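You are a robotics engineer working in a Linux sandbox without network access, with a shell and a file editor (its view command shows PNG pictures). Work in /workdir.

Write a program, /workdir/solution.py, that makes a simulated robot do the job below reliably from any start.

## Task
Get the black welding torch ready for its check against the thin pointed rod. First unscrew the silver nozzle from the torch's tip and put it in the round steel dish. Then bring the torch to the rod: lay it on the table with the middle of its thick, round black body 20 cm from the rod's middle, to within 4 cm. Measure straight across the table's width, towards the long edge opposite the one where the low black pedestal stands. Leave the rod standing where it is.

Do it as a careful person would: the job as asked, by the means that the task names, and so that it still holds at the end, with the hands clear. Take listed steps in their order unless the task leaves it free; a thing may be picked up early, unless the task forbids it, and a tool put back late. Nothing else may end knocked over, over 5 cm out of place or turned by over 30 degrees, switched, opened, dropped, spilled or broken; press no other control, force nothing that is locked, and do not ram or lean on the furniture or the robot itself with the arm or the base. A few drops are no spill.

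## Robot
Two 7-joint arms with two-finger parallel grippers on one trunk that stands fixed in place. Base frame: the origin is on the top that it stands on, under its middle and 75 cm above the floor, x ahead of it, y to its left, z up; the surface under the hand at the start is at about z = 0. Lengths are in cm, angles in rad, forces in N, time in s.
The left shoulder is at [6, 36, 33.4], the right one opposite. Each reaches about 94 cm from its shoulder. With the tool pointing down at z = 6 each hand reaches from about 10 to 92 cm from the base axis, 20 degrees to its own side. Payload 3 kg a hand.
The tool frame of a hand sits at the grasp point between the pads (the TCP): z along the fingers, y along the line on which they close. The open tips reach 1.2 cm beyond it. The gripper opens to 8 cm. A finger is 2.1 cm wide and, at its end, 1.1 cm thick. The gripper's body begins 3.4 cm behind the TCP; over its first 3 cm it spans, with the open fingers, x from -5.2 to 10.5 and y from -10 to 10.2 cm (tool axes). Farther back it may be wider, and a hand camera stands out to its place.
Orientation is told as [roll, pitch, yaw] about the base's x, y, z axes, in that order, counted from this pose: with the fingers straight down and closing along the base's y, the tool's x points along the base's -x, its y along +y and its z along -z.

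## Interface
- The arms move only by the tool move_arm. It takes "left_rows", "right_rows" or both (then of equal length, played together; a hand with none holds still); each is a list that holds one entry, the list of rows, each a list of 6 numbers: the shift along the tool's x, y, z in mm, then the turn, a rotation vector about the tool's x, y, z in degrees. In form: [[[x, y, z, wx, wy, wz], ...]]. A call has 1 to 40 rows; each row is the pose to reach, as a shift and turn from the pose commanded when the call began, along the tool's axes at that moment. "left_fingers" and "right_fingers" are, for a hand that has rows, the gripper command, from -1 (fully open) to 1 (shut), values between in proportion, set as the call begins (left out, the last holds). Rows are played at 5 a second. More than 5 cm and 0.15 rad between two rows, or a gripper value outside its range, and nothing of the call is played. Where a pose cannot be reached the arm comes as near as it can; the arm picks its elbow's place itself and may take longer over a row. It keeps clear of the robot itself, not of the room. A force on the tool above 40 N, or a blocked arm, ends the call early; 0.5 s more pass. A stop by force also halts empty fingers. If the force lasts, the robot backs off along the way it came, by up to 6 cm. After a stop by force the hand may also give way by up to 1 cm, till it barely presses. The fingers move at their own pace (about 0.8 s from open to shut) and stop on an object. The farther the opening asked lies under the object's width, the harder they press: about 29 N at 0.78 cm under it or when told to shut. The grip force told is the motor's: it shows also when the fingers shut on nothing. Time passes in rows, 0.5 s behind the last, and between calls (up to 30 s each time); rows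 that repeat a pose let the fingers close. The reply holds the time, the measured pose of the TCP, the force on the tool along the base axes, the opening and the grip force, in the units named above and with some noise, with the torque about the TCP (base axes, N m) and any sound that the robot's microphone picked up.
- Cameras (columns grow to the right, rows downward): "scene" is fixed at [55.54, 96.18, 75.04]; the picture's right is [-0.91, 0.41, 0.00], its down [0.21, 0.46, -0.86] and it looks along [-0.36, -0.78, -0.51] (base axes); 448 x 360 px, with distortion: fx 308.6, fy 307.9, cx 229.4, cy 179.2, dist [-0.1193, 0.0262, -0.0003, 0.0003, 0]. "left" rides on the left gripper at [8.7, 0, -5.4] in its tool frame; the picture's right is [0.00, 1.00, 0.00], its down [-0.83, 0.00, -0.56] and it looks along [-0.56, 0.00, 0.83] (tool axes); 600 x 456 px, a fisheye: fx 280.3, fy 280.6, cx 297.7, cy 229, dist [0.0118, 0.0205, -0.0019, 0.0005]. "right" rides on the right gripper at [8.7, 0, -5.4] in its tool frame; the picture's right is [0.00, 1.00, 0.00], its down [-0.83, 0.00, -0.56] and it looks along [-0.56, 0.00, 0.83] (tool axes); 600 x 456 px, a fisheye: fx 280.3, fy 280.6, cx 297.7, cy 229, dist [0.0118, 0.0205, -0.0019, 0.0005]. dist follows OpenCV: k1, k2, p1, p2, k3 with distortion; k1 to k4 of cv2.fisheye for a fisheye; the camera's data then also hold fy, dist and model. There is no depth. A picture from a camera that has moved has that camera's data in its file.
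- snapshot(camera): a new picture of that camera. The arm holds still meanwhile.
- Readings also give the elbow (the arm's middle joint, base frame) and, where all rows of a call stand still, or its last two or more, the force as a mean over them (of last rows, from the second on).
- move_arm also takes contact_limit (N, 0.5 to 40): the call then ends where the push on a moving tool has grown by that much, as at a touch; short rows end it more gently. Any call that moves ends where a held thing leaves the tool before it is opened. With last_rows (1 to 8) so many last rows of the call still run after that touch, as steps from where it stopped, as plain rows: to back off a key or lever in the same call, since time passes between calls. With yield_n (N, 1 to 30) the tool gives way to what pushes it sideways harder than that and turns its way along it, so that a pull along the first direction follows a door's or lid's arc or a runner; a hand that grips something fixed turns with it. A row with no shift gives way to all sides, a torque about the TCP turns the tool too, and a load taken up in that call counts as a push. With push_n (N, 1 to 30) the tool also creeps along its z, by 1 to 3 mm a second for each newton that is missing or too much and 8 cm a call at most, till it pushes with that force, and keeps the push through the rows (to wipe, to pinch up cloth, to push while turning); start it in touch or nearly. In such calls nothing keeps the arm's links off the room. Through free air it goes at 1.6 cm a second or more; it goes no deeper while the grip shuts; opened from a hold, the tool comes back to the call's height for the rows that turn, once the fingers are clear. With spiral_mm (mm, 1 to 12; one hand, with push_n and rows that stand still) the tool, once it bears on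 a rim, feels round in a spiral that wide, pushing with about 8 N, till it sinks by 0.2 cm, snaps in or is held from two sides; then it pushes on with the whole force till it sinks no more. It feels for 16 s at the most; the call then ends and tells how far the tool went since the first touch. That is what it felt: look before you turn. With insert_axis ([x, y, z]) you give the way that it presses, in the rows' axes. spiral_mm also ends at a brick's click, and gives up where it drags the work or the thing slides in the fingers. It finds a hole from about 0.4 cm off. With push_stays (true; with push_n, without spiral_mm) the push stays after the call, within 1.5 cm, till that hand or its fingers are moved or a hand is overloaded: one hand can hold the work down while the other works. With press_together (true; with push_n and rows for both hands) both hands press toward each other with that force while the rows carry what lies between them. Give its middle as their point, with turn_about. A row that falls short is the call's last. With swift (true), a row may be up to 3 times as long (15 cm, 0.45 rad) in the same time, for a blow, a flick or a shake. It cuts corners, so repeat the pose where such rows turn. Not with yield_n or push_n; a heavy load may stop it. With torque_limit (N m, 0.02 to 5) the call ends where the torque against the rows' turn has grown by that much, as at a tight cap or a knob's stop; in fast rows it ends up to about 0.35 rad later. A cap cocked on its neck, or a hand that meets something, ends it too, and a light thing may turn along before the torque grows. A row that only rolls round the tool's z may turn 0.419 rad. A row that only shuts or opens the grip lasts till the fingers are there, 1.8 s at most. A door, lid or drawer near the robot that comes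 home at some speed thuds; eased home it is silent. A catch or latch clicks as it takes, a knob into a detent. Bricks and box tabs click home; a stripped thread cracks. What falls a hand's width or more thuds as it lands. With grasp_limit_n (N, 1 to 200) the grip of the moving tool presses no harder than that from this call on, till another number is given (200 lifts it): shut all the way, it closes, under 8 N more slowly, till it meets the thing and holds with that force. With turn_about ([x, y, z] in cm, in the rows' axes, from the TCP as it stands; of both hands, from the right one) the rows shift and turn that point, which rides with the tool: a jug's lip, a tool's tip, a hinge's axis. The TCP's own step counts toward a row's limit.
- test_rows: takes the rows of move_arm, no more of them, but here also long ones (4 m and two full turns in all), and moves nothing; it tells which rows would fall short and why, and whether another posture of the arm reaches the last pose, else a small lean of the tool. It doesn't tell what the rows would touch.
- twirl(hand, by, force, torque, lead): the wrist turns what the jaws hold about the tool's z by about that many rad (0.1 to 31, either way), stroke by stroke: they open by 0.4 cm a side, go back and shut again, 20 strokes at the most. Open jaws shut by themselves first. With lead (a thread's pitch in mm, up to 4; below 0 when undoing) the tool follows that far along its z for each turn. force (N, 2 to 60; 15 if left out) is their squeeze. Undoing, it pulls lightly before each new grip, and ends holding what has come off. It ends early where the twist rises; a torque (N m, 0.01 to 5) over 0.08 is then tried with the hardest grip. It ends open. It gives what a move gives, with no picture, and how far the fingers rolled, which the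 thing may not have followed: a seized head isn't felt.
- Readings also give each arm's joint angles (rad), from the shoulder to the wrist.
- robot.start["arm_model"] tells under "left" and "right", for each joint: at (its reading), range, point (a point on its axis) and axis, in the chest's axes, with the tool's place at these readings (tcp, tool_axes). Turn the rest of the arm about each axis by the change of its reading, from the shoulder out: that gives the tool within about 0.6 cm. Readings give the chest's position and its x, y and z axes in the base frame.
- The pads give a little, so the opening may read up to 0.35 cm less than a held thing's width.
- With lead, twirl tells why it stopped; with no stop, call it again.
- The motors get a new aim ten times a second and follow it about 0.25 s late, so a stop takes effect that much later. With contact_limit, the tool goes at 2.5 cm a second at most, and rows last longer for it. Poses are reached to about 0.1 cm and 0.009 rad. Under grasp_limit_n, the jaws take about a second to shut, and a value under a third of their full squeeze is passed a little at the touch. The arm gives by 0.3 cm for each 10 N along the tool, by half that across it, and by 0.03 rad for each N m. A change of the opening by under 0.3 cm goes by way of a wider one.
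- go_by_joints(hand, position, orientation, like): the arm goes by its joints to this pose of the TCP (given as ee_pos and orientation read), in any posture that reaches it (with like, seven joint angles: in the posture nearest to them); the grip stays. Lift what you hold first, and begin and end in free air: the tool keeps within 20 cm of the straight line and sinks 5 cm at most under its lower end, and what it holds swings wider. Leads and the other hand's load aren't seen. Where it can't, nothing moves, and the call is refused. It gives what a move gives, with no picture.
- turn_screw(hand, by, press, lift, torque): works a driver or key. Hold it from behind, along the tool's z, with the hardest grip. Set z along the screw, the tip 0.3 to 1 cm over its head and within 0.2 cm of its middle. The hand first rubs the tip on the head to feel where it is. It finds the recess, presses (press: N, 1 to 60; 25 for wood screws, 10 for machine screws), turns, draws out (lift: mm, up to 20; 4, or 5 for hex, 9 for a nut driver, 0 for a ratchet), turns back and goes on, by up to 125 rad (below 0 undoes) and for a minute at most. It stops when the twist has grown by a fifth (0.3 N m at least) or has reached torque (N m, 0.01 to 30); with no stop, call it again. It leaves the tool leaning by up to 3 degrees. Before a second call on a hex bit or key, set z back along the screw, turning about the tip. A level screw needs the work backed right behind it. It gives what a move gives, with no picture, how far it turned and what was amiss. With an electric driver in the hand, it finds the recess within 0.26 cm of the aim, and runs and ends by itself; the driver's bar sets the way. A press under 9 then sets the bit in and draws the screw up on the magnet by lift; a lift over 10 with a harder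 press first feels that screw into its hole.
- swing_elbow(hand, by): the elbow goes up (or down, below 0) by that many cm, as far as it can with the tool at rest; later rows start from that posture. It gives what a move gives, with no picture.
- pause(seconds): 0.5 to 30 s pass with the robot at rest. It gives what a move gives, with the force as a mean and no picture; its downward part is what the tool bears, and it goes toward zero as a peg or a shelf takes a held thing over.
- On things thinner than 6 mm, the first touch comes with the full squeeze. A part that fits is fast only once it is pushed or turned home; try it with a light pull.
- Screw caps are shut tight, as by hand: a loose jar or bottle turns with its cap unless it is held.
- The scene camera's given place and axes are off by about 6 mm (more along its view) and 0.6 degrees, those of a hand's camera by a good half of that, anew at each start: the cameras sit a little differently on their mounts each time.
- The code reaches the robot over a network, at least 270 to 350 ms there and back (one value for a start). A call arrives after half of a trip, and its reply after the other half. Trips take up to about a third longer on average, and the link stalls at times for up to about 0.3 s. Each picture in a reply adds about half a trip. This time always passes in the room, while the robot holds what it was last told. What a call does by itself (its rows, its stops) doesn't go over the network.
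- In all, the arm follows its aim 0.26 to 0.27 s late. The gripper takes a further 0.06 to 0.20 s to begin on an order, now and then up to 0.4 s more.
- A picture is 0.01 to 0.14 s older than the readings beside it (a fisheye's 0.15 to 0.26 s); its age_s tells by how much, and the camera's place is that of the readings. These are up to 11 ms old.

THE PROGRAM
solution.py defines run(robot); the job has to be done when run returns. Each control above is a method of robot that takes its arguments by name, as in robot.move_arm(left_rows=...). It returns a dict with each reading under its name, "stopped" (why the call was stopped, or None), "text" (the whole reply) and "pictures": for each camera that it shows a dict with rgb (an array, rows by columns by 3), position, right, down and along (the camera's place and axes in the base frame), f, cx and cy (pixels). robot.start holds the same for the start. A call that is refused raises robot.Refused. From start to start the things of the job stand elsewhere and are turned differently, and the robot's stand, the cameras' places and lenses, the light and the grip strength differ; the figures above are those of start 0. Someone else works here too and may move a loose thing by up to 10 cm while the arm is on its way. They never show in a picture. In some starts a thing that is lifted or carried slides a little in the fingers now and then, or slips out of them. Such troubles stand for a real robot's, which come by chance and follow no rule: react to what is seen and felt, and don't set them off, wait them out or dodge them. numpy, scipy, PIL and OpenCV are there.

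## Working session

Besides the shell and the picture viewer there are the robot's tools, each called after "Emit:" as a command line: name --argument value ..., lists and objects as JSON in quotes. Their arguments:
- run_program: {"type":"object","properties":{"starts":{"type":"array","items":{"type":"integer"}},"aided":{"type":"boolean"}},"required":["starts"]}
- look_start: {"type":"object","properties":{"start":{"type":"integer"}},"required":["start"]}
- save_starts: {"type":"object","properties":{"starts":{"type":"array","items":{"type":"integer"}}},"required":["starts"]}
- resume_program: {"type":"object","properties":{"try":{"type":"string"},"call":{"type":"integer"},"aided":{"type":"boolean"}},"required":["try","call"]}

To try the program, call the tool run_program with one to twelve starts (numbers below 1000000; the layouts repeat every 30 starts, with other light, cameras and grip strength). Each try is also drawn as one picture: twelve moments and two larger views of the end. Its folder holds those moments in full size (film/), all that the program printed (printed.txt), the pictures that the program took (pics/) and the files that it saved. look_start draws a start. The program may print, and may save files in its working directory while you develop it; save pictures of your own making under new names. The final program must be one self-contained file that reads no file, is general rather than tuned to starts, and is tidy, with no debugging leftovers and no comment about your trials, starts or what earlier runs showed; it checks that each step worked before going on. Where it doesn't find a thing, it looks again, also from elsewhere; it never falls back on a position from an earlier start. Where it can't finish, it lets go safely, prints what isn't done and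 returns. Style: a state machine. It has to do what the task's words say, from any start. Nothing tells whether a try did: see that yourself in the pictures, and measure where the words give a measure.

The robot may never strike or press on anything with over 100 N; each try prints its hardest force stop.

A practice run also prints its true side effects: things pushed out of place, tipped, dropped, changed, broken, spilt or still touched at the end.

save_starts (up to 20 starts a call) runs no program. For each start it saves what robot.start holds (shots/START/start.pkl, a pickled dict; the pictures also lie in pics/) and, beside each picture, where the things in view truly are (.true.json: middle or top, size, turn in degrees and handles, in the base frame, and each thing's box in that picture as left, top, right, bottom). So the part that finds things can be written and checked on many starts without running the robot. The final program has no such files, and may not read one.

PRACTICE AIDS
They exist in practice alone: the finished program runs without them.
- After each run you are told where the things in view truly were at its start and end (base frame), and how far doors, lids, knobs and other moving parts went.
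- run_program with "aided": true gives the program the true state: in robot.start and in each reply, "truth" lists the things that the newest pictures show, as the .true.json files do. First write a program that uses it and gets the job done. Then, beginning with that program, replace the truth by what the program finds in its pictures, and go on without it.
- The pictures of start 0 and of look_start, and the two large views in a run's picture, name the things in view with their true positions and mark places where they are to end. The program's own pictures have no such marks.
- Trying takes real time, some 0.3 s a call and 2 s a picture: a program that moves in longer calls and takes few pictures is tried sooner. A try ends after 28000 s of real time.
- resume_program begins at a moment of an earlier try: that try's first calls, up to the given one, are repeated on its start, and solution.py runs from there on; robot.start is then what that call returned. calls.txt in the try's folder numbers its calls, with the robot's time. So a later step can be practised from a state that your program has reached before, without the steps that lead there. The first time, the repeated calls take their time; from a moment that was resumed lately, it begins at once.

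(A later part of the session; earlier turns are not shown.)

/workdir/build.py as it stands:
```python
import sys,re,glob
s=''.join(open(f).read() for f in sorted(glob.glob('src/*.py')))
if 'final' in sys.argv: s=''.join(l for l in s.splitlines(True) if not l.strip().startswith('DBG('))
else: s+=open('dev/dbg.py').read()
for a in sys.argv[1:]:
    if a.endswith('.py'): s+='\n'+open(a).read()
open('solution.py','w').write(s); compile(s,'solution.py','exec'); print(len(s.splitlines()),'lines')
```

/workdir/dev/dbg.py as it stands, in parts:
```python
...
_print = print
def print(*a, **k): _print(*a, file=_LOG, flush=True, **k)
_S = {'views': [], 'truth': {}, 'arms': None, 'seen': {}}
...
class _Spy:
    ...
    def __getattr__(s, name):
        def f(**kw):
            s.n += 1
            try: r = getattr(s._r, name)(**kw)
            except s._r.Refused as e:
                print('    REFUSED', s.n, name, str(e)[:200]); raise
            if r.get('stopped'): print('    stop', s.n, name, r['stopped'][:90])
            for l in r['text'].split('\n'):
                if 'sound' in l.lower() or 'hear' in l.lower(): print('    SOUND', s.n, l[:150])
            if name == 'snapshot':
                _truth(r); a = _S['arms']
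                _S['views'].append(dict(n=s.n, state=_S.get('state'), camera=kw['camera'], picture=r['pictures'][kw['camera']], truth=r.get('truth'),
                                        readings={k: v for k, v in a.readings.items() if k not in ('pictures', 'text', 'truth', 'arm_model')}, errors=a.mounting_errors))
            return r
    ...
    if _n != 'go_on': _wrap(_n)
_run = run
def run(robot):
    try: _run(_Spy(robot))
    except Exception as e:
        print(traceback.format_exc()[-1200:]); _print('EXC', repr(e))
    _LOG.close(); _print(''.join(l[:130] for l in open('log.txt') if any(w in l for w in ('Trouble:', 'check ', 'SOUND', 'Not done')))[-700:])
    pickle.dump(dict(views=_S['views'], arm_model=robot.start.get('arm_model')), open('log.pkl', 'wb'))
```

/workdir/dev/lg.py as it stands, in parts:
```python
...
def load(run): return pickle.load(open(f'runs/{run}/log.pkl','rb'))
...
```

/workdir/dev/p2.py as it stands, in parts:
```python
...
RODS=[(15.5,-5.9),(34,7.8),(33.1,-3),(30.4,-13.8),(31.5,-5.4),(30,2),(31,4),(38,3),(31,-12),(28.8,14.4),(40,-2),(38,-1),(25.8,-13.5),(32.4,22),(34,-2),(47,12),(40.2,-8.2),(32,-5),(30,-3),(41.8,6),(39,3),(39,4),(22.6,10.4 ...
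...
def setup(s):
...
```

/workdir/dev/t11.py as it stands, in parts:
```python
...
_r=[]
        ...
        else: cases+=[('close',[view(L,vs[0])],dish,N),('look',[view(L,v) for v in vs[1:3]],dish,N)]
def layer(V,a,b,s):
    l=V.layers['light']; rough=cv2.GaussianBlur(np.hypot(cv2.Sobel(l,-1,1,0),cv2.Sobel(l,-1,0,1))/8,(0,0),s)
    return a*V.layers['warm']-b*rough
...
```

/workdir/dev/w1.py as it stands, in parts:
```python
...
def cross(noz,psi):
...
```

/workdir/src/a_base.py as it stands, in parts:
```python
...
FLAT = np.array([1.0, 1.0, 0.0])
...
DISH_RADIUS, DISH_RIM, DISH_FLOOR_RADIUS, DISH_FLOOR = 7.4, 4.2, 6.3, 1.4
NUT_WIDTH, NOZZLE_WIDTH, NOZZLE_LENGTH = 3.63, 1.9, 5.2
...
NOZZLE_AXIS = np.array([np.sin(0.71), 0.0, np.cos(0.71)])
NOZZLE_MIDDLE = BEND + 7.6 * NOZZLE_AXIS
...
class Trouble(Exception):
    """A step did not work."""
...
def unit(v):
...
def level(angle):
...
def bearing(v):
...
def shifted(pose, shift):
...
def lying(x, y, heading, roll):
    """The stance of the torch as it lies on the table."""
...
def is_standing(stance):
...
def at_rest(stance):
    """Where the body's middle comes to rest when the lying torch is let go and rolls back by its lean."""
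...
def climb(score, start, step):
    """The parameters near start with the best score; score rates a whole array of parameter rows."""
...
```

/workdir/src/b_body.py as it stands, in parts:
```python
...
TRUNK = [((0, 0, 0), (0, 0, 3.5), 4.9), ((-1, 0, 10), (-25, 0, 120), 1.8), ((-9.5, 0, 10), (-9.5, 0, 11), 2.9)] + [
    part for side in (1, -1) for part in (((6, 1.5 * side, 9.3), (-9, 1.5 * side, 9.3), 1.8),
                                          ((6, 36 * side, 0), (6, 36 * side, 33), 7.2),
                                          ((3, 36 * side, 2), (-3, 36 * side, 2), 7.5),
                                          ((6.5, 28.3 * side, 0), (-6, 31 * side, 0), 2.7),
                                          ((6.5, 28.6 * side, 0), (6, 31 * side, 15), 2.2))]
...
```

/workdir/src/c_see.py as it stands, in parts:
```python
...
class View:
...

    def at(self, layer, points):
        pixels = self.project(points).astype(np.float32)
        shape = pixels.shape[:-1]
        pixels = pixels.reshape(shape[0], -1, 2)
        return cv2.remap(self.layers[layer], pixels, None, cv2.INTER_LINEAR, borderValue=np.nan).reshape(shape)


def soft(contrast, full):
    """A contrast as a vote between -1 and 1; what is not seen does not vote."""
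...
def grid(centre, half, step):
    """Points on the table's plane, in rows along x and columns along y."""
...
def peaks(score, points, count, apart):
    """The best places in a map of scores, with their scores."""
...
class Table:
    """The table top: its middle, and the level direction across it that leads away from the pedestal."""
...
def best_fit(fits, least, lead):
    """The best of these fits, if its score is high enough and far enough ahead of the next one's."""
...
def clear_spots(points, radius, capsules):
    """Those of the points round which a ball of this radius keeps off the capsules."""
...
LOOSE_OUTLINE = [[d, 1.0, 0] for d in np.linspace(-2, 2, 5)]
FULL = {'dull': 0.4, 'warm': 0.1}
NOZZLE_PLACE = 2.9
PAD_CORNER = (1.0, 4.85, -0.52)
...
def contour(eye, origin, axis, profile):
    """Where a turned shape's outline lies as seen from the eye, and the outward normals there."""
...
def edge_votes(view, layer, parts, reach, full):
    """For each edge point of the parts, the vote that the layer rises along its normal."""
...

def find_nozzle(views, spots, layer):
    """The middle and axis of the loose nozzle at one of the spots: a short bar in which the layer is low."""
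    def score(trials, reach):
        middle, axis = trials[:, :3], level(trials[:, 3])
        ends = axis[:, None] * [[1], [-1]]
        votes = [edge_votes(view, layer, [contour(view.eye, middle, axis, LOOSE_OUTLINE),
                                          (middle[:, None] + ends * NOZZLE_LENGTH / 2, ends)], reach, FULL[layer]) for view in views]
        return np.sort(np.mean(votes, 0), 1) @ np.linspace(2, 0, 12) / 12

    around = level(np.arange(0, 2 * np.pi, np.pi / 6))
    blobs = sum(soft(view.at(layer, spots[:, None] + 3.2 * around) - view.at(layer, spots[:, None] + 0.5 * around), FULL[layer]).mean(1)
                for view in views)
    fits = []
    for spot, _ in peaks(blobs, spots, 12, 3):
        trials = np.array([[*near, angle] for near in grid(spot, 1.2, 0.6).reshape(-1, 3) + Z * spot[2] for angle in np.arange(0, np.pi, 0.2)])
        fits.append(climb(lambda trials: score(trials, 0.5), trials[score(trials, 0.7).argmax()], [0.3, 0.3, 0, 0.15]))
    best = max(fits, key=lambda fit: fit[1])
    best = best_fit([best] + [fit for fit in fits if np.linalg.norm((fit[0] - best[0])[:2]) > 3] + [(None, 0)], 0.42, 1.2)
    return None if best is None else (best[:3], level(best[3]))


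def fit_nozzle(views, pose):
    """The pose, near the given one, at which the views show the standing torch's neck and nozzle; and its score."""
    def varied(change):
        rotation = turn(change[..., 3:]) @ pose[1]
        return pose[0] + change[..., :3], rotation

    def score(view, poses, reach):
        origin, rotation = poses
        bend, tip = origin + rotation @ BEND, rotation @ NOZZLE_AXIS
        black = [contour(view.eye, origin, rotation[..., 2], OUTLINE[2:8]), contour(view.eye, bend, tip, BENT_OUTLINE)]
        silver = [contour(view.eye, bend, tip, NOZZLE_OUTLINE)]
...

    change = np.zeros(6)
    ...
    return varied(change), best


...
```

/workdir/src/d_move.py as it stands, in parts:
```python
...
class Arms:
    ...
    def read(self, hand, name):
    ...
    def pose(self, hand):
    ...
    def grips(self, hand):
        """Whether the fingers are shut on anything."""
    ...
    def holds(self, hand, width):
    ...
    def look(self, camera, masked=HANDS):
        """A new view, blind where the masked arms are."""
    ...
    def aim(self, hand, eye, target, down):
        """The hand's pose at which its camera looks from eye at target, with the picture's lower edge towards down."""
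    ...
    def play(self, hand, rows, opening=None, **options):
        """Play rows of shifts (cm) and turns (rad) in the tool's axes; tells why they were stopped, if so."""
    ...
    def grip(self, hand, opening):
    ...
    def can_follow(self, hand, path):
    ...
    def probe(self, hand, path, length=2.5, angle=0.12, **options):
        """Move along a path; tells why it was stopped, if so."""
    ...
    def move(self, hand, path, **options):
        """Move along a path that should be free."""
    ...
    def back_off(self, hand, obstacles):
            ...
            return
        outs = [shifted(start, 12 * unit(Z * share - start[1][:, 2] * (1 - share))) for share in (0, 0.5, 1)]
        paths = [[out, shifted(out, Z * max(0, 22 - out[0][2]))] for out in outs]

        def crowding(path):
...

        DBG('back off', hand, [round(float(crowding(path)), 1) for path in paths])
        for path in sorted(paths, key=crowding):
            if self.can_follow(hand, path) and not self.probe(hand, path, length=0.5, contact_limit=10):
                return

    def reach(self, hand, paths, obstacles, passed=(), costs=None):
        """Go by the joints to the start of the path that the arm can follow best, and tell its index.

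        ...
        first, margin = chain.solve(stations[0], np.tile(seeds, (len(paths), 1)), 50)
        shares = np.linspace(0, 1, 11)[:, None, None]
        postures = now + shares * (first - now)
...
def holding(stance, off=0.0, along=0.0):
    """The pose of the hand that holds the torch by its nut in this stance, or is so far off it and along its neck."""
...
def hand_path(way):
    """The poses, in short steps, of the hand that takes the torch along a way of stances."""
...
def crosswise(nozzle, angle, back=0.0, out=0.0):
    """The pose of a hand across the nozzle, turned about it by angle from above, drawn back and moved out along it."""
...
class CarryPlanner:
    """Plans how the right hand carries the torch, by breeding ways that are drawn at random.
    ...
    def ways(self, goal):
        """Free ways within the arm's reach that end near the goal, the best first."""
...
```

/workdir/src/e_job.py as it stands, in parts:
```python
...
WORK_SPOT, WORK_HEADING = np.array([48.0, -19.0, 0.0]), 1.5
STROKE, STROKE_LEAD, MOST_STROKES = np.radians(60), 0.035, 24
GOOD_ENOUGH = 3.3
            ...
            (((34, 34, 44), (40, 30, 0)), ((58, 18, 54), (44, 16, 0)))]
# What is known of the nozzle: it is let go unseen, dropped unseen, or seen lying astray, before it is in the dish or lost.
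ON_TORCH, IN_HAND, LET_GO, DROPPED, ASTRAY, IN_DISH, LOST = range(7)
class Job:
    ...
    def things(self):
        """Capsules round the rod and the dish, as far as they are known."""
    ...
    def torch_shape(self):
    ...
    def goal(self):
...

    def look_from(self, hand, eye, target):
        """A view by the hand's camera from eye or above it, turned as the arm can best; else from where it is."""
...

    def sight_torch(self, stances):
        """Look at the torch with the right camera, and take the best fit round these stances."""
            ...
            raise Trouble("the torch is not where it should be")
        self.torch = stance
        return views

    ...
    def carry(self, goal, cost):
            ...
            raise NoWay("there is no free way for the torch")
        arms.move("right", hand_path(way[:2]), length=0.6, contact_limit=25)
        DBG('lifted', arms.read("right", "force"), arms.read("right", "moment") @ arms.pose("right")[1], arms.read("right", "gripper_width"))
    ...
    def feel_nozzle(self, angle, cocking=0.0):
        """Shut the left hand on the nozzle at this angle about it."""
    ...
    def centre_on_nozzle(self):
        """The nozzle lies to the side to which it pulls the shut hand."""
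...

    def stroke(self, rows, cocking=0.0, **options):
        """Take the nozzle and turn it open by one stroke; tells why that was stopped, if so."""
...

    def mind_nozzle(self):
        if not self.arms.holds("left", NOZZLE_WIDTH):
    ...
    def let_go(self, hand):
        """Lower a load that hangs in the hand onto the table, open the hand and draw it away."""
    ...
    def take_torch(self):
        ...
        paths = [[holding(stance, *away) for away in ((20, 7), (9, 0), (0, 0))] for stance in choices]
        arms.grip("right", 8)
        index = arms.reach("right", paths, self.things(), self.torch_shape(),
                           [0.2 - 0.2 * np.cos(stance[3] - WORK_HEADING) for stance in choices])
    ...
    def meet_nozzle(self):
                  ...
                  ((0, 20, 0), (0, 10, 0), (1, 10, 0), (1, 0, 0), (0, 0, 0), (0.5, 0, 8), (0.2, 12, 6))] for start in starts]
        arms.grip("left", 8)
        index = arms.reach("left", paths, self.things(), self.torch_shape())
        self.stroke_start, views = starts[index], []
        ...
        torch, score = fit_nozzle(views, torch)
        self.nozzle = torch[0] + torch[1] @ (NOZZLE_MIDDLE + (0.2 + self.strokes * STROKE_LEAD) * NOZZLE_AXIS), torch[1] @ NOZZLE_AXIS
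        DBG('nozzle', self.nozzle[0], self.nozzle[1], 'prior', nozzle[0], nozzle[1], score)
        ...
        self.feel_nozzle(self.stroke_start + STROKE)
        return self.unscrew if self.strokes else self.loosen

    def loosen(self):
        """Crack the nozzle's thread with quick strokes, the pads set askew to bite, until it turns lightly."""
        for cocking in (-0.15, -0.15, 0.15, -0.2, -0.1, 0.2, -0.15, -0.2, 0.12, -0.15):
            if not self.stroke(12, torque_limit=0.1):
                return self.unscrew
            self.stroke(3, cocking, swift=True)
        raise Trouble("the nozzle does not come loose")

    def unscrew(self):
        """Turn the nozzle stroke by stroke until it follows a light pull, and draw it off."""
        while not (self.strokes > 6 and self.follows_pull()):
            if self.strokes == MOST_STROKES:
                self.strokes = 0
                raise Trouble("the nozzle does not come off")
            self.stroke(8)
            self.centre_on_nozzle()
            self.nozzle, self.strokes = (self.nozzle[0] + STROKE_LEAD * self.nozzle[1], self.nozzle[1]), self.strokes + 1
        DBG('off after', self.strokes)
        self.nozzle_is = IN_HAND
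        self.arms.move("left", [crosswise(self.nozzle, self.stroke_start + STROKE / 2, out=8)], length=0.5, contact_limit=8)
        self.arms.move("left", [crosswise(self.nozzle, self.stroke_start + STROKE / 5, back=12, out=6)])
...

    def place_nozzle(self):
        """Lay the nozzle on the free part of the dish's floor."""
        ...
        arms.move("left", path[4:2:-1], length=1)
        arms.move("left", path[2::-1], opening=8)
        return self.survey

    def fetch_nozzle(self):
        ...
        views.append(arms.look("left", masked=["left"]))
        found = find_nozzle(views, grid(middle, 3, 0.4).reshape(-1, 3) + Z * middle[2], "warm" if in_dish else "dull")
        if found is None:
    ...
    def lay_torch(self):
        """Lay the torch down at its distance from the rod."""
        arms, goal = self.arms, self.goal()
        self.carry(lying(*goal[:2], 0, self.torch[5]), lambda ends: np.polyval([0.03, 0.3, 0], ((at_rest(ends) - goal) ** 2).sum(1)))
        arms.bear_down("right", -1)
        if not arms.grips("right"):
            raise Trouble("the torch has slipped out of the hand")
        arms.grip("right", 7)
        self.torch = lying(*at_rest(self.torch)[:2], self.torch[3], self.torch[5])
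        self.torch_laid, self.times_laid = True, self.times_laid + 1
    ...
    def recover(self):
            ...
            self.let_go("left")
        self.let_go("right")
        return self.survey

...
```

```bash
cd /workdir && python3 - <<'E'
s=open('dev/t11.py').read()
i=s.index('def layer')
s=s[:i]+'''def layer(V,a,b,s,dish):
    l=V.layers['light']; w=V.layers['warm']; w=w-np.nanmedian(V.at('warm',grid(dish,4,0.4)+Z*1.4))
    rough=np.hypot(cv2.Sobel(l,-1,1,0),cv2.Sobel(l,-1,0,1))/8*(cv2.dilate(w,np.ones((s,s)))<0.15)
    return cv2.GaussianBlur(a*np.minimum(w,0)-b*rough,(0,0),1)
for a,b,s,f in [(1,0,1,0.05),(1,0,1,0.1),(1,0.3,5,0.1),(1,0.6,5,0.1),(1,1,5,0.15),(1,1,7,0.15),(1,0.5,7,0.1)]:
    out={}
    for kind,V,dish,N in cases:
        for v in V: v.layers['x']=layer(v,a,b,s,dish)
        FULL['x']=f
        spots=grid(dish,5,0.4).reshape(-1,3); spots=spots[np.linalg.norm(spots-dish,axis=1)<4.6]+Z*2.4
        find_nozzle(V,spots,'x'); ok=N is None or np.linalg.norm((_r[0][:3]-N)[:2])<1.6
        out.setdefault(kind,[]).append(int(100*_r[1])*(1 if ok else -1))
    print(a,b,s,f,{k:(sorted(v)[-4:] if k=='empty' else sorted(v)[:7]) for k,v in out.items()},flush=True)
'''
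open('dev/t11.py','w').write(s)
E
time python3 dev/t11.py 2>&1 | grep -v Warn
```

```text
1 0 1 0.05 {'empty': [30, 32, 38, 38], 'close': [-33, 49, 53, 65, 81, 90, 94], 'look': [24, 41, 41, 42, 43, 43, 48]}
1 0 1 0.1 {'empty': [17, 18, 21, 24], 'close': [-17, 34, 35, 38, 53, 68, 72], 'look': [15, 24, 25, 26, 27, 30, 30]}
1 0.3 5 0.1 {'empty': [29, 29, 30, 35], 'close': [39, 48, 51, 60, 69, 76, 78], 'look': [29, 33, 43, 46, 48, 49, 51]}
1 0.6 5 0.1 {'empty': [42, 43, 44, 46], 'close': [58, 61, 63, 76, 78, 80, 84], 'look': [-29, 51, 52, 56, 60, 62, 64]}
1 1 5 0.15 {'empty': [43, 43, 44, 46], 'close': [57, 61, 64, 72, 74, 77, 77], 'look': [-30, 47, 50, 56, 56, 59, 59]}
1 1 7 0.15 {'empty': [43, 43, 44, 46], 'close': [46, 62, 65, 72, 78, 78, 78], 'look': [-29, 47, 52, 57, 57, 60, 60]}
1 0.5 7 0.1 {'empty': [37, 39, 40, 42], 'close': [52, 53, 60, 75, 75, 80, 82], 'look': [29, 48, 49, 55, 57, 57, 61]}
real	0m46.431s
user	0m45.814s
sys	0m0.776s
```

```bash
cd /workdir && python3 - <<'E'
s=open('dev/t11.py').read()
i=s.index('def layer')
s=s[:i]+'''def cue(V,a,b,s,dish):
    l=V.layers['light']; w=V.layers['warm']; w=w-np.nanmedian(V.at('warm',grid(dish,4,0.4)+Z*1.4))
    rough=np.hypot(cv2.Sobel(l,-1,1,0),cv2.Sobel(l,-1,0,1))/8
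    return (cv2.GaussianBlur(np.tanh(rough*b),(0,0),s)+np.clip(-a*w,0,1))*(cv2.dilate(w,np.ones((3,3)))<0.15)
def find(V,dish,R):
    spots=grid(dish,5,0.35).reshape(-1,3); spots=spots[np.linalg.norm(spots-dish,axis=1)<R]+Z*2.4
    best=(-1,None)
    for an in np.arange(0,np.pi,0.15):
        u=level(np.array(an)); P=np.array([u*x+np.cross(Z,u)*y for x in np.linspace(-2.2,2.2,7) for y in (-0.7,-0.25,0.25,0.7)])
        vals=np.mean([np.nan_to_num(np.minimum(v.at('x',spots[:,None]+P),1)) for v in V],0)
        inside=np.linalg.norm((spots[:,None]+P-dish)*FLAT,axis=-1).max(1)<6.3
        sc=np.sort(vals,1)@np.linspace(2,0,28)/28*inside
        best=max(best,(sc.max(),spots[sc.argmax()]),key=lambda f:f[0])
    return best
for a,b,s,R in [(0,10,1,4.6),(5,10,1,4.6),(5,5,1,4.6),(10,5,1,4.6),(3,5,1.5,4.6),(5,5,1,4),(5,3,1,4.6)]:
    out={}
    for kind,V,dish,N in cases:
        for v in V: v.layers['x']=cue(v,a,b,s,dish)
        sc,p=find(V,dish,R); ok=N is None or np.linalg.norm((p-N)[:2])<1.6
        out.setdefault(kind,[]).append(int(100*sc)*(1 if ok else -1))
    print(a,b,s,R,{k:(sorted(v)[-4:] if k=='empty' else sorted(v)[:7]) for k,v in out.items()},flush=True)
'''
open('dev/t11.py','w').write(s)
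E
time python3 dev/t11.py 2>&1 | grep -v Warn
```

```text
0 10 1 4.6 {'empty': [50, 53, 53, 55], 'close': [49, 60, 60, 61, 62, 67, 67], 'look': [-64, -47, 65, 68, 69, 70, 70]}
5 10 1 4.6 {'empty': [59, 68, 77, 77], 'close': [69, 78, 81, 83, 91, 93, 98], 'look': [54, 82, 87, 89, 91, 92, 92]}
5 5 1 4.6 {'empty': [42, 55, 60, 60], 'close': [53, 60, 60, 64, 79, 81, 88], 'look': [42, 61, 69, 72, 73, 75, 75]}
10 5 1 4.6 {'empty': [63, 64, 76, 76], 'close': [64, 69, 70, 72, 85, 88, 99], 'look': [51, 68, 77, 81, 83, 84, 87]}
3 5 1.5 4.6 {'empty': [38, 48, 51, 51], 'close': [46, 54, 54, 56, 65, 68, 70], 'look': [35, 56, 63, 63, 63, 65, 65]}
5 5 1 4 {'empty': [35, 35, 35, 39], 'close': [53, 60, 60, 64, 79, 81, 88], 'look': [42, 61, 69, 72, 72, 74, 75]}
5 3 1 4.6 {'empty': [37, 46, 48, 48], 'close': [43, 46, 47, 48, 64, 71, 76], 'look': [34, 45, 53, 57, 59, 60, 61]}
real	0m24.072s
user	0m23.597s
sys	0m0.668s
```

```bash
cd /workdir && cat > /tmp/ed.py <<'E'
def sub(f,a,b,n=1):
    f='/workdir/'+f; s=open(f).read(); assert s.count(a)>=1,(f,a); open(f,'w').write(s.replace(a,b,n))
def cut(f,a,b,new):
    f='/workdir/'+f; s=open(f).read(); i=s.index(a); j=s.index(b,i+1); open(f,'w').write(s[:i]+new+s[j:])
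A,B,C,D,E,G='src/a_base.py','src/b_body.py','src/c_see.py','src/d_move.py','src/e_job.py','dev/dbg.py'
E
python3 - <<'E'
exec(open('/tmp/ed.py').read())
# seeing
sub(C,"FULL = {'dull': 0.4, 'warm': 0.1}\n","")
cut(C,'def find_nozzle(','def fit_nozzle','''def find_nozzle(views, spots):
    """The middle and axis of the loose nozzle at one of the spots on the table: a short bright bar that is not green."""
    def score(trials, reach):
        middle, axis = trials[:, :3], level(trials[:, 3])
        ends = axis[:, None] * [[1], [-1]]
        votes = [edge_votes(view, "dull", [contour(view.eye, middle, axis, LOOSE_OUTLINE),
                                           (middle[:, None] + ends * NOZZLE_LENGTH / 2, ends)], reach, 0.4) for view in views]
        return np.sort(np.mean(votes, 0), 1) @ np.linspace(2, 0, 12) / 12

    around = level(np.arange(0, 2 * np.pi, np.pi / 6))
    blobs = sum(soft(view.at("dull", spots[:, None] + 3.2 * around) - view.at("dull", spots[:, None] + 0.5 * around), 0.4).mean(1)
                for view in views)
    fits = []
    for spot, _ in peaks(blobs, spots, 12, 3):
        trials = bars(grid(spot, 1.2, 0.6).reshape(-1, 3) + Z * spot[2])
        fits.append(climb(lambda trials: score(trials, 0.5), trials[score(trials, 0.7).argmax()], [0.3, 0.3, 0, 0.15]))
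    best = max(fits, key=lambda fit: fit[1])
    best = best_fit([best] + [fit for fit in fits if np.linalg.norm((fit[0] - best[0])[:2]) > 3] + [(None, 0)], 0.42, 1.2)
    return None if best is None else (best[:3], level(best[3]))


def bars(middles):
    """Rows of x, y, z and heading: each of the middles with every heading."""
    return np.array([[*middle, heading] for middle in middles for heading in np.arange(0, np.pi, 0.15)])


def find_nozzle_in_dish(views, dish):
    """The middle and axis of the nozzle in the dish: a streaky bluish bar on the plain floor, beside the copper tips."""
    floor = grid(dish, 4, 0.35).reshape(-1, 3) + Z * (DISH_FLOOR + 1)
    trials = bars(floor[np.linalg.norm((floor - dish) * FLAT, axis=1) < 4.1])
    along, across, _ = grid(np.zeros(3), (2.2, 0.7), 0.45).reshape(-1, 3).T[..., None]
    points = trials[:, None, :3] + along * level(trials[:, 3:]) + across * level(trials[:, 3:] + np.pi / 2)
    cues = []
    for view in views:
        plain, light = view.at("warm", floor[None]), view.layers["light"]
        if view.picture["model"] == "fisheye" and np.isfinite(plain).mean() > 0.9:
            warm = view.layers["warm"] - np.nanmedian(plain)
            streaks = cv2.GaussianBlur(np.tanh(0.6 * np.hypot(cv2.Sobel(light, -1, 1, 0), cv2.Sobel(light, -1, 0, 1))), (0, 0), 1)
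            steel = np.minimum(streaks + np.clip(-5 * warm, 0, 1), 1) * (cv2.dilate(warm, np.ones((3, 3))) < 0.15)
            cues.append(np.nan_to_num(view.sample(steel, points)))
    if not cues:
        return None
    scores = np.sort(np.mean(cues, 0), 1) @ np.linspace(2, 0, len(along)) / len(along)
    best = trials[scores.argmax()]
    DBG('  in dish', best, scores.max(), len(cues))
    return (best[:3], level(best[3])) if scores.max() > 0.47 else None


''')
sub(C,'''    def at(self, layer, points):
        pixels''','''    def at(self, layer, points):
        return self.sample(self.layers[layer], points)

    def sample(self, image, points):
        pixels''')
sub(C,'cv2.remap(self.layers[layer], pixels','cv2.remap(image, pixels')
# moving
sub(D,'''for share in (0, 0.5, 1)]
        paths = [[out, shifted(out, Z * max(0, 22 - out[0][2]))] for out in outs]
''','''for share in (0, 0.5, 1)]
        paths = [[out, shifted(out, Z * max(0, 22 - out[0][2]))] for out in outs]
''')
sub(D,'''        for path in sorted(paths, key=crowding):
            if self.can_follow(hand, path) and not self.probe(hand, path, length=0.5, contact_limit=10):
                return
''','''        paths.sort(key=crowding)
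        for path in paths + [path[:1] for path in paths]:
            if self.can_follow(hand, path) and not self.probe(hand, path, length=0.5, contact_limit=10):
                return
        raise Trouble(f"the {hand} hand cannot be drawn back")
''')
sub(D,'shares = np.linspace(0, 1, 11)[:, None, None]','shares = np.linspace(0, 1, 15)[:, None, None] ** 1.4')
# job
sub(E,'''# What is known of the nozzle''','''PARKING = (40, 44, 48), (34, 14, 0)
# What is known of the nozzle''')
cut(E,'    def look_from(','    def sight_torch','''    def face(self, hand, lookout):
        """Take the hand's camera to a lookout or above it, turned as the arm can best; with no way there it stays."""
        eye, target = np.multiply(lookout, [1, 1 if hand == "left" else -1, 1])
        choices = [(angle, rise) for angle in np.linspace(-2.4, 2.4, 7) for rise in (0, 8)]
        paths = [[self.arms.aim(hand, eye + Z * rise, target, level(angle))] for angle, rise in choices]
        if min(np.linalg.norm(pose[0] - self.arms.pose(hand)[0]) for pose, in paths) > 1:
            with suppress(NoWay):
                self.arms.reach(hand, paths, self.things() + self.torch_shape(),
                                costs=[0.2 * abs(angle) + rise / 20 for angle, rise in choices])

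    def overview(self, hands, lookouts):
        views = []
        for lookout in lookouts:
            for hand in hands:
                self.face(hand, lookout)
                views.append(self.arms.look(hand))
        return views + [self.arms.look("scene")]

    def seek_nozzle(self, views):
        """Look for the loose nozzle in the dish and on the table; tells whether it is seen."""
        spots = clear_spots(self.table.points(0.7) + Z, 1, TRUNK + self.torch_shape() + [(self.dish, self.dish, DISH_RADIUS - 1)])
        on_table, in_dish = find_nozzle(views, spots[self.table.inside(spots) > 0.5]), find_nozzle_in_dish(views, self.dish)
        if in_dish and self.nozzle_is == LET_GO:
            self.nozzle_is = IN_DISH
        elif on_table or in_dish:
            self.nozzle, self.nozzle_is = on_table or in_dish, ASTRAY
        return bool(on_table or in_dish)

''')
sub(E,'''        self.torch = stance
        return views''','''        if is_standing(stance):
            stance[3] = stances[0][3]  # its bend is out of this camera's sight
        self.torch = stance
        return views''')
sub(E,'hand_path(way[:2]), length=0.6, contact_limit=25)','hand_path(way[:2]), length=0.6)')
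cut(E,'    def stroke(','    def mind_nozzle','''    def stroke(self, parts, rows, cocking=0.0):
        """Take the nozzle and turn it open by one stroke, in parts of so many rows; tells the greatest torque felt."""
        arms, torques = self.arms, []
        self.feel_nozzle(self.stroke_start, cocking)
        step = self.nozzle[1] @ arms.pose("left")[1] * STROKE / parts / rows
        for _ in range(parts):
            if arms.play("left", [[0, 0, 0, *step * (k + 1)] for k in range(rows)], swift=bool(cocking)):
                raise Trouble("the left hand was stopped in a stroke")
            torques.append(-arms.read("left", "moment") @ self.nozzle[1])
        DBG('  stroke', self.strokes, cocking, np.array(torques), arms.read("right", "force")[2], arms.read("left", "grip_force"))
        self.strokes += 1
        if not cocking:
            self.centre_on_nozzle()
            if self.strokes > 7 and self.follows_pull():
                self.nozzle_is = IN_HAND
        return max(torques)

    def follows_pull(self):
        """Whether the nozzle in the left hand follows a short pull along its axis with next to no force."""
        before = self.arms.read("left", "force")
        for _ in range(2):
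            self.arms.play("left", [[0.3, 0, 0, 0, 0, 0]] * 3)
            DBG('  drawn', (before - self.arms.read("left", "force")) @ self.nozzle[1])
            if (before - self.arms.read("left", "force")) @ self.nozzle[1] > 2.5:
                return False
        return self.arms.holds("left", NOZZLE_WIDTH)

''')
sub(E,'''        arms.grip("right", 8)
        index''','''        self.face("left", PARKING)
        arms.grip("right", 8)
        index''')
sub(E,'(NOZZLE_MIDDLE + (0.2 + self.strokes * STROKE_LEAD) * NOZZLE_AXIS)','(NOZZLE_MIDDLE + 0.2 * NOZZLE_AXIS)')
sub(E,'return self.unscrew if self.strokes else self.loosen','return self.loosen')
cut(E,'    def loosen(','    def place_nozzle','''    def loosen(self):
        """Crack the nozzle's thread by slow strokes and by quick ones with the pads set askew, until it turns lightly."""
        for cocking in (-0.15, 0.15, -0.2, -0.1, 0.2, -0.15):
            if self.stroke(5, 3) < 0.13 or self.nozzle_is == IN_HAND:
                return self.unscrew
            self.stroke(1, 3, cocking)
        raise Trouble("the nozzle does not come loose")

    def unscrew(self):
        """Turn the nozzle stroke by stroke until it follows a light pull, and draw it off."""
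        for _ in range(MOST_STROKES):
            if self.nozzle_is == IN_HAND:
                self.arms.move("left", [crosswise(self.nozzle, self.stroke_start + STROKE / 2, out=8)], length=0.5, contact_limit=8)
                self.arms.move("left", [crosswise(self.nozzle, self.stroke_start + STROKE / 5, back=12, out=6)])
                return self.place_nozzle
            self.stroke(1, 8)
            self.nozzle = self.nozzle[0] + STROKE_LEAD * self.nozzle[1], self.nozzle[1]
        raise Trouble("the nozzle does not come off")

''')
sub(E,'np.radians(60), 0.035, 24','np.radians(60), 0.035, 18')
sub(E,'''        arms.move("left", path[2::-1], opening=8)
        return self.survey
''','''        views = []
        for part in (path[2:0:-1], path[:1]):
            arms.move("left", part, opening=8)
            views.append(arms.look("left", masked=["left"]))
        if find_nozzle_in_dish(views, self.dish):
            self.nozzle_is = IN_DISH
        return self.survey
''')
sub(E,'''        found = find_nozzle(views, grid(middle, 3, 0.4).reshape(-1, 3) + Z * middle[2], "warm" if in_dish else "dull")''',
'''        found = find_nozzle_in_dish(views, self.dish) if in_dish else find_nozzle(views, grid(middle, 3, 0.4).reshape(-1, 3) + Z)''')
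sub(E,'''        arms.grip("left", 8)
        side, tilt''','''        if not arms.grips("right"):
            self.face("right", PARKING)
        arms.grip("left", 8)
        side, tilt''')
sub(E,'''        arms, goal = self.arms, self.goal()
''','''        arms, goal = self.arms, self.goal()
        self.face("left", PARKING)
''')
sub(E,'''        self.let_go("right")
        return self.survey''','''        self.face("left", PARKING)
        self.let_go("right")
        return self.survey''')
sub(G,"_run = run\n","MOST_TROUBLES = 4\n_run = run\n")
sub(G,"            if name == 'snapshot':","            if 'left_force' in r: _S.setdefault('calls', []).append((s.n, name, {k: v for k, v in r.items() if k not in ('pictures', 'text', 'truth')}))\n            if name == 'snapshot':")
sub(G,"dict(views=_S['views'],","dict(views=_S['views'], calls=_S.get('calls'),")
sub(G,"''.join(l[:130] for l","''.join(l[:110].rstrip() + '\\n' for l")
E
python3 build.py; cat dev/p2.py; cat > dev/t12.py <<'E'
exec(open('dev/lg.py').read())
_r=[]
def DBG(*a): _r[:]=a[1:]
out={}
for r in sorted(glob.glob('runs/05[245]_start*/log.pkl')):
    L=pickle.load(open(r,'rb')); T={t['name']:t for v in L['views'][:5] for t in v['truth']}; dish=np.array(T['steel parts dish']['centre'])*FLAT+[0.2,-0.2,0]
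    vs=[v for v in L['views'] if v['n']>20 and v['camera']=='left' and any(t['name']=='gas nozzle' and t['centre'][2]<3 for t in v['truth'])]
    cases=[('empty',[view(L,v) for v in L['views'][:5]],dish,None)]
    if vs:
        N=np.array([t['centre'] for t in vs[0]['truth'] if t['name']=='gas nozzle'][0])
        if '055' in r: cases+=[('look',[view(L,v) for v in vs[k:k+2]],dish,N) for k in (0,2,4) if len(vs)>k+1 and vs[k+1]['state']=='survey']
        else: cases+=[('close',[view(L,vs[0])],dish,N),('look',[view(L,v) for v in vs[1:3]],dish,N)]
    for kind,V,dish,N in cases:
        _r[:]=[]; find_nozzle_in_dish(V,dish)
        if _r: out.setdefault(kind,[]).append(int(100*_r[1])*(1 if N is None or np.linalg.norm((_r[0][:3]-N)[:2])<1.6 else -1))
print({k:sorted(v) for k,v in out.items()})
E
time python3 dev/t12.py
```

```text
1351 lines
exec(open('dev/lg.py').read())
import json
def DBG(*a): pass
RODS=[(15.5,-5.9),(34,7.8),(33.1,-3),(30.4,-13.8),(31.5,-5.4),(30,2),(31,4),(38,3),(31,-12),(28.8,14.4),(40,-2),(38,-1),(25.8,-13.5),(32.4,22),(34,-2),(47,12),(40.2,-8.2),(32,-5),(30,-3),(41.8,6),(39,3),(39,4),(22.6,10.4),(42,9),(44,11),(47.7,5),(29,6),(35.4,-7.8),(29.8,11.4),(24.9,12.1)]
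class R: pass
def setup(s):
    r=R(); r.start=pickle.load(open(f'shots/{s}/start.pkl','rb')); T={}
    for c in('scene','left','right'):
        for t in json.load(open(f'shots/{s}/pics/000_{c}.true.json'))['things']: T[t['name']]=t
    T.setdefault('welding table top',dict(top=[30.,10.,0],yaw=-90))
    j=Job(r); j.rod=np.array([*RODS[s],0.]); j.dish=np.array(T['steel parts dish']['centre'])*FLAT
    j.table=Table(np.array(T['welding table top']['top']),-level(np.radians(T['welding table top']['yaw']+90)))
    j.torch=standing(52,-17,1.5,1.43); a=j.arms; a.readings=dict(a.readings)
    a.readings['right_joint angles']=a.chains['right'].solve(holding(j.torch),np.array([[0.51,0.28,-0.38,2.41,1.53,1.07,-2.59]]))[0][0]
    if s==0: a.readings['right_joint angles']=[-1.117, 0.82, 1.25, 2.487, 0.737, 0.396, -2.307]
    a.readings['left_joint angles']=[0.13,0.24,0.02,1.47,0.15,1.97,0.15]
    return j
if __name__=='__main__':
  for s in (map(int,sys.argv[1:]) if sys.argv[1:] else range(30)):
    j=setup(s); j.arms.rng=np.random.default_rng(); t0=time.time(); goal=j.rod+GOAL_DISTANCE*j.table.across
    P=CarryPlanner(j.arms,j.table,j.things(),j.torch,lambda e:np.polyval([0.03,0.3,0],((at_rest(e)-goal)**2).sum(1))); W=[w for w in [next(P.ways(lying(*goal[:2],0,1.43)),None)] if w is not None]
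    if not len(W): print(s,'none'); continue
    w=W[0]; st=sample(w,240); sp=np.concatenate([put(torch_at(st),TORCH_SHAPE),put(holding(st),HAND_SHAPE)],-2)
    Q,m=None,9; q=j.arms.read('right','joint angles')[None]
    for x in st[::3]: q,mm=j.arms.chains['right'].solve(holding(x),q,10); m=min(m,mm[0])
    print(s,len(W),'goal',goal[:2],'off',(at_rest(w[-1])-goal)[:2],'lean %.2f'%w[-1,6],'head %.0f z %.0f trunk %.1f things %.1f margin %.2f t %.1f'%(np.degrees(w[-1,3]),w[:,2].max(),gaps(sp,TRUNK).min(),gaps(sp,j.things()).min(),m,time.time()-t0),flush=True)
{'empty': [25, 26, 27, 27, 27, 28, 28, 30, 30, 31, 31, 33, 34, 35, 36, 37, 38, 38, 50, 51], 'close': [53, 57, 57, 58, 75, 76, 87, 88], 'look': [41, 58, 65, 71, 72, 73, 73, 74, 74, 77, 80, 80, 80, 81, 82, 84, 84, 87]}
real	0m8.349s
user	0m7.763s
sys	0m0.868s
```

```bash
cd /workdir && python3 - <<'E'
exec(open('/tmp/ed.py').read())
sub(C,'if view.picture["model"] == "fisheye" and np.isfinite(plain).mean() > 0.9:','if unit(view.eye - dish)[2] > 0.8 and np.isfinite(plain).mean() > 0.9:')
E
python3 dev/t12.py; cat > dev/g1.py <<'E'
import json
LAY = LAYOUTS_HERE
def stand_end(self):
    a = self.arms; self.face("left", PARKING); DBG('q', a.read("right", "joint angles"), a.read("left", "joint angles"))
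    for s in PICK:
        rod, dish, top, yaw = LAY[s]
        self.rod, self.dish = np.array([*rod, 0.]), np.array([*dish, 0.]); self.table = Table(np.array([*top, 0.]), -level(np.radians(yaw + 90)))
        goal = self.goal(); n = 0; res = 'NONE'
        P = CarryPlanner(a, self.table, self.things(), self.torch, lambda ends: np.polyval([0.03, 0.3, 0], ((at_rest(ends) - goal) ** 2).sum(1)))
        for way in P.ways(lying(*goal[:2], 0, self.torch[5])):
            n += 1
            if a.can_follow("right", [holding(x) for x in sample(way, 38)]): res = 'ok'; break
            if n >= 6: break
        _print(s, res, n, goal[:2], (at_rest(way[-1]) - goal)[:2], way[-1][[3, 6]], int(way[:, 2].max()))
Job.meet_nozzle = stand_end
E
cat > dev/mklay.py <<'E'
exec(open('dev/p2.py').read().split("if __name__")[0])
L=[]
for s in range(30):
    j=setup(s); L.append((RODS[s],j.dish[:2].tolist(),j.table.middle[:2].tolist(),round(float(np.degrees(bearing(-j.table.across)))-90)))
open('dev/lay.py','w').write('LAYOUTS_HERE = '+repr(L)+'\n')
E
python3 dev/mklay.py; echo "PICK = range(1, 30)" > dev/pick.py; python3 build.py dev/lay.py dev/pick.py dev/g1.py
```

```text
{'empty': [13, 15, 17, 18, 19, 20, 22, 22, 24, 24, 24, 26, 32, 32, 33, 33, 34, 35, 35, 37], 'close': [53, 57, 57, 58, 75, 76, 87, 88], 'look': [41, 58, 65, 68, 71, 72, 73, 73, 74, 75, 77, 80, 80, 80, 81, 82, 84, 87]}Traceback (most recent call last):
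  File "/workdir/dev/mklay.py", line 4, in <module>
    j=setup(s); L.append((RODS[s],j.dish[:2].tolist(),j.table.middle[:2].tolist(),round(float(np.degrees(bearing(-j.table.across)))-90)))
  File "<string>", line 11, in setup
  File "<string>", line 22, in __init__
AttributeError: 'R' object has no attribute 'Refused'
Traceback (most recent call last):
  File "/workdir/build.py", line 6, in <module>
    if a.endswith('.py'): s+='\n'+open(a).read()
                                  ~~~~^^^
FileNotFoundError: [Errno 2] No such file or directory: 'dev/lay.py'
```

Emit:
run_program --starts '[202]' --aided true

```text
start 202: the program ran to its end; ended at 911 s after 317 calls; force stops 0; side effects: none; picture: runs/060_start202/film.png
truly, at the start (base frame, cm): welding torch middle [46.9, -21.4, 3.9], turned -19.0 degrees; gas nozzle middle [42.4, -5.9, 1.1], turned -19.0 degrees; steel parts dish middle [43.8, 23.9, 2.1], turned 155.0 degrees; contact tip middle [42.7, 21.5, 1.7], turned -100.0 degrees; contact tip middle [43.4, 23.1, 1.7], turned -105.0 degrees; contact tip middle [44.1, 24.6, 1.7], turned -110.0 degrees; contact tip middle [44.9, 26.2, 1.7], turned -115.0 degrees
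truly, at the end (base frame, cm): welding torch middle [51.4, -19.5, 14.8], turned -6.0 degrees; gas nozzle middle [46.7, 23.3, 2.4], turned -25.0 degrees; steel parts dish middle [43.8, 23.9, 2.1], turned 155.0 degrees; welding table top top [25.0, 15.0, 0.0], turned -90.0 degrees; contact tip middle [44.9, 26.2, 1.7], turned -115.0 degrees; contact tip middle [44.1, 24.6, 1.7], turned -110.0 degrees; contact tip middle [43.4, 23.1, 1.7], turned -105.0 degrees; contact tip middle [42.7, 21.5, 1.7], turned -100.0 degrees
Trouble: there is no free way for the torch
Trouble: there is no free way for the torch
Trouble: there is no free way for the torch
Trouble: there is no free way for the torch
Not done: the torch does not lie at its place by the rod.
```

```bash
cd /workdir && grep -vE "pull|mount |reach (l|r)|  fit|test right|bear" runs/060_start202/log.txt | cut -c1-170 | sed -n '/== loosen/,$p' | head -72; grep -h "test right" runs/060_start202/log.txt | cut -c40-130 | sed 's/.*(row/(row/' | cut -c8-45 | sort | uniq -c; sed -i 's/^class R: pass/class R: Refused=KeyError/' dev/p2.py; python3 dev/mklay.py && python3 build.py dev/lay.py dev/pick.py dev/g1.py
```

```text
== loosen call 35 t 88.1
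      stroke 0 0.0 [0.11 0.08 0.04 0.14 0.06] 3.8 21.1
      stroke 1 -0.15 [0.01] 4.6 20.9
      stroke 2 0.0 [0.17 0.02 0.17 0.   0.03] 3.2 20.9
      stroke 3 0.15 [0.08] 4.7 20.5
      stroke 4 0.0 [ 0.21  0.03  0.01 -0.04 -0.05] 3.0 20.7
      stroke 5 -0.2 [-0.07] 2.5 21.4
      stroke 6 0.0 [ 0.01 -0.02  0.06  0.01 -0.03] 4.2 21.1
== unscrew call 79 t 175.0
      stroke 7 0.0 [-0.02] 4.5 20.6
      drawn 6.13
      stroke 8 0.0 [-0.02] 2.7 20.8
      drawn 6.76
      stroke 9 0.0 [-0.02] 2.9 21.7
      drawn 4.7
      stroke 10 0.0 [-0.01] 1.4 21.0
      drawn 7.3
      stroke 11 0.0 [0.01] 1.8 20.9
      drawn 5.09
      stroke 12 0.0 [-0.01] 0.9 21.0
      drawn 3.34
      stroke 13 0.0 [-0.04] 1.4 20.7
      drawn 3.56
      stroke 14 0.0 [0.] 0.1 20.6
      drawn 5.88
      stroke 15 0.0 [-0.01] 1.5 20.9
      drawn 1.93
      drawn 3.85
      stroke 16 0.0 [0.02] 2.1 20.7
      drawn 2.03
      drawn 2.41
== place_nozzle call 133 t 299.9
      TRUE gas nozzle [43.8 24.5 23.5] -3.0 92
    dish [43.87 23.78  0.  ] [43.82 23.6   0.  ]
    copper 403.64 0.03 0.15
      TRUE gas nozzle [46.8 23.4 10.6] -15.0 84
    dish [43.76 23.67  0.  ] [43.87 23.78  0.  ]
    in dish [-0.08  0.    0.07] [-0.6 -0.5  0. ]
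      TRUE gas nozzle [46.7 23.3  2.4] -25.0 90
      in dish [46.87 23.63  2.4   1.2 ] 0.76 2
== survey call 145 t 321.2
== lay_torch call 150 t 327.7
    carry [[49.7, -13.3, 10.5, 1.9, 0.2], [42.5, -4.9, 22.9, 0.8, 0.8], [3.8, 12.6, 22.3, 0.3, 1.8]] [ 1.88 11.97  4.9   0.28  1.76  1.42 -0.13] score -7.33 232
    carry [[51.8, -6.0, 13.5, 1.9, 0.4], [48.0, -9.1, 20.8, 1.1, 0.9], [3.9, 12.6, 20.7, 0.3, 1.8]] [ 1.69 12.14  4.9   0.29  1.76  1.42 -0.19] score -7.26 231
    carry [[49.9, -13.4, 10.5, 2.2, 0.9], [31.8, -3.0, 22.0, 0.9, 1.0], [4.6, 13.1, 21.9, 0.2, 1.8]] [ 1.66 11.96  4.9   0.28  1.76  1.42 -0.19] score -7.33 222
    carry [[51.4, -11.8, 10.5, 2.1, 0.3], [39.0, -4.0, 21.1, 2.0, 1.2], [3.0, 11.2, 20.8, 0.3, 1.8]] [ 1.94 12.07  4.9   0.28  1.76  1.42 -0.15] score -7.3 215
    carry [[53.5, -15.3, 10.5, 1.8, 0.2], [28.3, 26.4, 13.4, 0.4, 0.7], [2.5, 13.4, 13.3, 0.2, 1.8]] [ 2.21 12.2   4.9   0.27  1.76  1.42 -0.25] score -7.48 186
Trouble: there is no free way for the torch
== recover call 176 t 332.5
    back off right [2.2, 3.9, 26.9]
    test every row is in reach
== survey call 180 t 454.7
== take_torch call 189 t 471.7
    sight [ 47.93 -19.33   6.65   2.08   0.     1.42   0.  ] 0.75 moved [-0.04  0.16  0.    0.35]
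    sight [ 47.97 -19.46   6.65   2.5    0.     1.42   0.  ] 0.62 moved [ 0.05 -0.14  0.    0.77]
    at nut [0.14 0.01 0.11] [0.7 0.1 0.4]
    shut [ 0.2   2.83 -0.51] 3.67 21.3
== lay_torch call 197 t 498.0
    carry [[40.4, -2.3, 20.3, 2.3, 0.6], [18.1, 3.7, 21.1, 1.0, 1.3], [3.3, 12.9, 19.9, 0.2, 1.8]] [ 1.71 12.06  4.9   0.3   1.76  1.42 -0.16] score -7.13 211
    carry [[49.8, -11.9, 16.8, 2.0, 0.6], [33.5, -3.1, 20.8, 0.9, 1.0], [4.0, 13.1, 20.5, 0.3, 1.8]] [ 1.87 11.96  4.9   0.28  1.76  1.42 -0.15] score -6.9 221
    carry [[44.3, -8.5, 20.7, 3.2, 0.3], [32.5, -1.1, 20.9, 2.0, 0.9], [2.6, 11.7, 20.4, 0.3, 1.8]] [ 2.03 12.09  4.9   0.28  1.76  1.42 -0.17] score -7.2 217
    carry [[45.8, -3.9, 17.3, 2.3, 0.6], [19.9, 1.9, 19.0, 1.1, 1.4], [4.2, 13.5, 18.5, 0.2, 1.8]] [ 1.56 12.04  4.9   0.28  1.76  1.42 -0.2 ] score -6.92 209
    carry [[36.9, -5.1, 20.6, 2.1, 0.8], [16.3, 4.0, 21.1, 1.0, 1.4], [4.0, 11.6, 21.2, 0.4, 1.8]] [ 1.73 12.    4.9   0.29  1.76  1.42 -0.15] score -7.05 214
Trouble: there is no free way for the torch
== recover call 222 t 498.0
    back off right [1.8, 4.0, 21.9]
    test every row is in reach
== survey call 226 t 608.0
== take_torch call 235 t 622.0
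    sight [ 47.95 -19.35   6.65   2.06   0.     1.42   0.  ] 0.75 moved [-0.42 -0.28  0.    0.35]
    sight [ 47.86 -18.8    6.65   2.88   0.     1.42   0.  ] 0.67 moved [-0.09  0.55  0.    1.18]
    at nut [ 0.05 -0.04 -0.04] [ 0.2 -3.6  1.5]
      1 : the arm would meet the o
      2 : the arm would meet the other
     13 : the arm would meet the other arm; sh
     84 : the arm would meet the robot's body;
1371 lines
```

Emit:
run_program --starts '[202]' --aided true

```text
start 202: the program ran to its end; ended at 485 s after 70 calls; force stops 0; side effects: torch is still touched; picture: runs/061_start202/film.png
truly, at the start (base frame, cm): welding torch middle [46.9, -21.4, 3.9], turned -19.0 degrees; gas nozzle middle [42.4, -5.9, 1.1], turned -19.0 degrees; steel parts dish middle [43.8, 23.9, 2.1], turned 155.0 degrees; contact tip middle [42.7, 21.5, 1.7], turned -100.0 degrees; contact tip middle [43.4, 23.1, 1.7], turned -105.0 degrees; contact tip middle [44.1, 24.6, 1.7], turned -110.0 degrees; contact tip middle [44.9, 26.2, 1.7], turned -115.0 degrees
truly, at the end (base frame, cm): welding torch middle [51.5, -18.9, 14.8], turned -7.0 degrees; gas nozzle middle [53.2, -19.1, 31.1], turned -7.0 degrees; steel parts dish middle [43.8, 23.9, 2.1], turned 155.0 degrees; welding table top top [25.0, 15.0, 0.0], turned -90.0 degrees; contact tip middle [44.9, 26.2, 1.7], turned -115.0 degrees; thin pointed rod middle [22.6, 10.4, 6.9], turned -78.0 degrees; contact tip middle [44.1, 24.6, 1.7], turned -110.0 degrees; contact tip middle [43.4, 23.1, 1.7], turned -105.0 degrees; contact tip middle [42.7, 21.5, 1.7], turned -100.0 degrees
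1 ok 1 [14.   7.8] [-0.04 -0.24] [-1.05  0.  ] 10
2 ok 1 [13.1 -3. ] [ 0.59 -0.41] [1.2 0. ] 10
3 ok 1 [ 10.4 -13.8] [-0.17  0.23] [ 0.69 -0.08] 10
4 ok 1 [11.5 -5.4] [ 1.03 -0.29] [0.92 0.  ] 10
5 ok 1 [10.  2.] [1.15 0.09] [ 5.02 -0.3 ] 10
6 NONE 6 [11.  4.] [0.77 0.  ] [-1.41 -0.27] 10
7 ok 5 [18.  3.] [0.24 0.52] [1.27 0.  ] 17
8 ok 1 [ 11. -12.] [0.02 0.09] [ 0.82 -0.01] 10
9 ok 1 [ 8.8 14.4] [-0.93  0.18] [-0.52  0.  ] 15
10 ok 1 [20. -2.] [0.12 0.03] [1.37 0.  ] 10
11 ok 1 [18. -1.] [0.13 0.22] [1.41 0.  ] 19
12 ok 1 [  5.8 -13.5] [0.08 0.33] [ 0.29 -0.27] 17
13 ok 2 [12.4 22. ] [ 0.67 -0.88] [ 4.63 -0.22] 10
14 ok 1 [14. -2.] [0.55 0.03] [1.42 0.  ] 21
15 ok 1 [27. 12.] [0.03 0.16] [1.47 0.  ] 10
16 ok 1 [20.2 -8.2] [-0.18  0.15] [1.17 0.  ] 10
17 ok 1 [12. -5.] [ 0.88 -0.13] [1.15 0.  ] 20
18 ok 1 [10. -3.] [ 1.72 -0.62] [1.41 0.  ] 20
19 ok 1 [21.8  6. ] [-0.07  0.28] [1.48 0.  ] 13
20 ok 1 [19.  3.] [ 0.47 -0.13] [1.41 0.  ] 13
21 ok 1 [19.  4.] [ 0.07 -0.26] [1.37 0.  ] 12
22 NONE 6 [ 2.6 10.4] [0.36 0.77] [2.39 0.  ] 10
23 ok 1 [22.  9.] [-0.12  0.1 ] [1.33 0.  ] 10
24 ok 1 [24. 11.] [0.21 0.14] [1.64 0.  ] 10
25 ok 1 [27.7  5. ] [-0.1 -0. ] [1.45 0.  ] 10
26 ok 1 [9. 6.] [0.48 0.4 ] [-1.09 -0.23] 12
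27 ok 1 [15.4 -7.8] [-0.76 -0.12] [ 0.65 -0.03] 22
28 ok 1 [ 9.8 11.4] [ 0.   -0.06] [-0.77  0.  ] 17
29 ok 3 [ 4.9 12.1] [ 0.01 -0.45] [-0.43  0.  ] 16
Not done: the nozzle is not seen in the dish.
Not done: the torch does not lie at its place by the rod.
```

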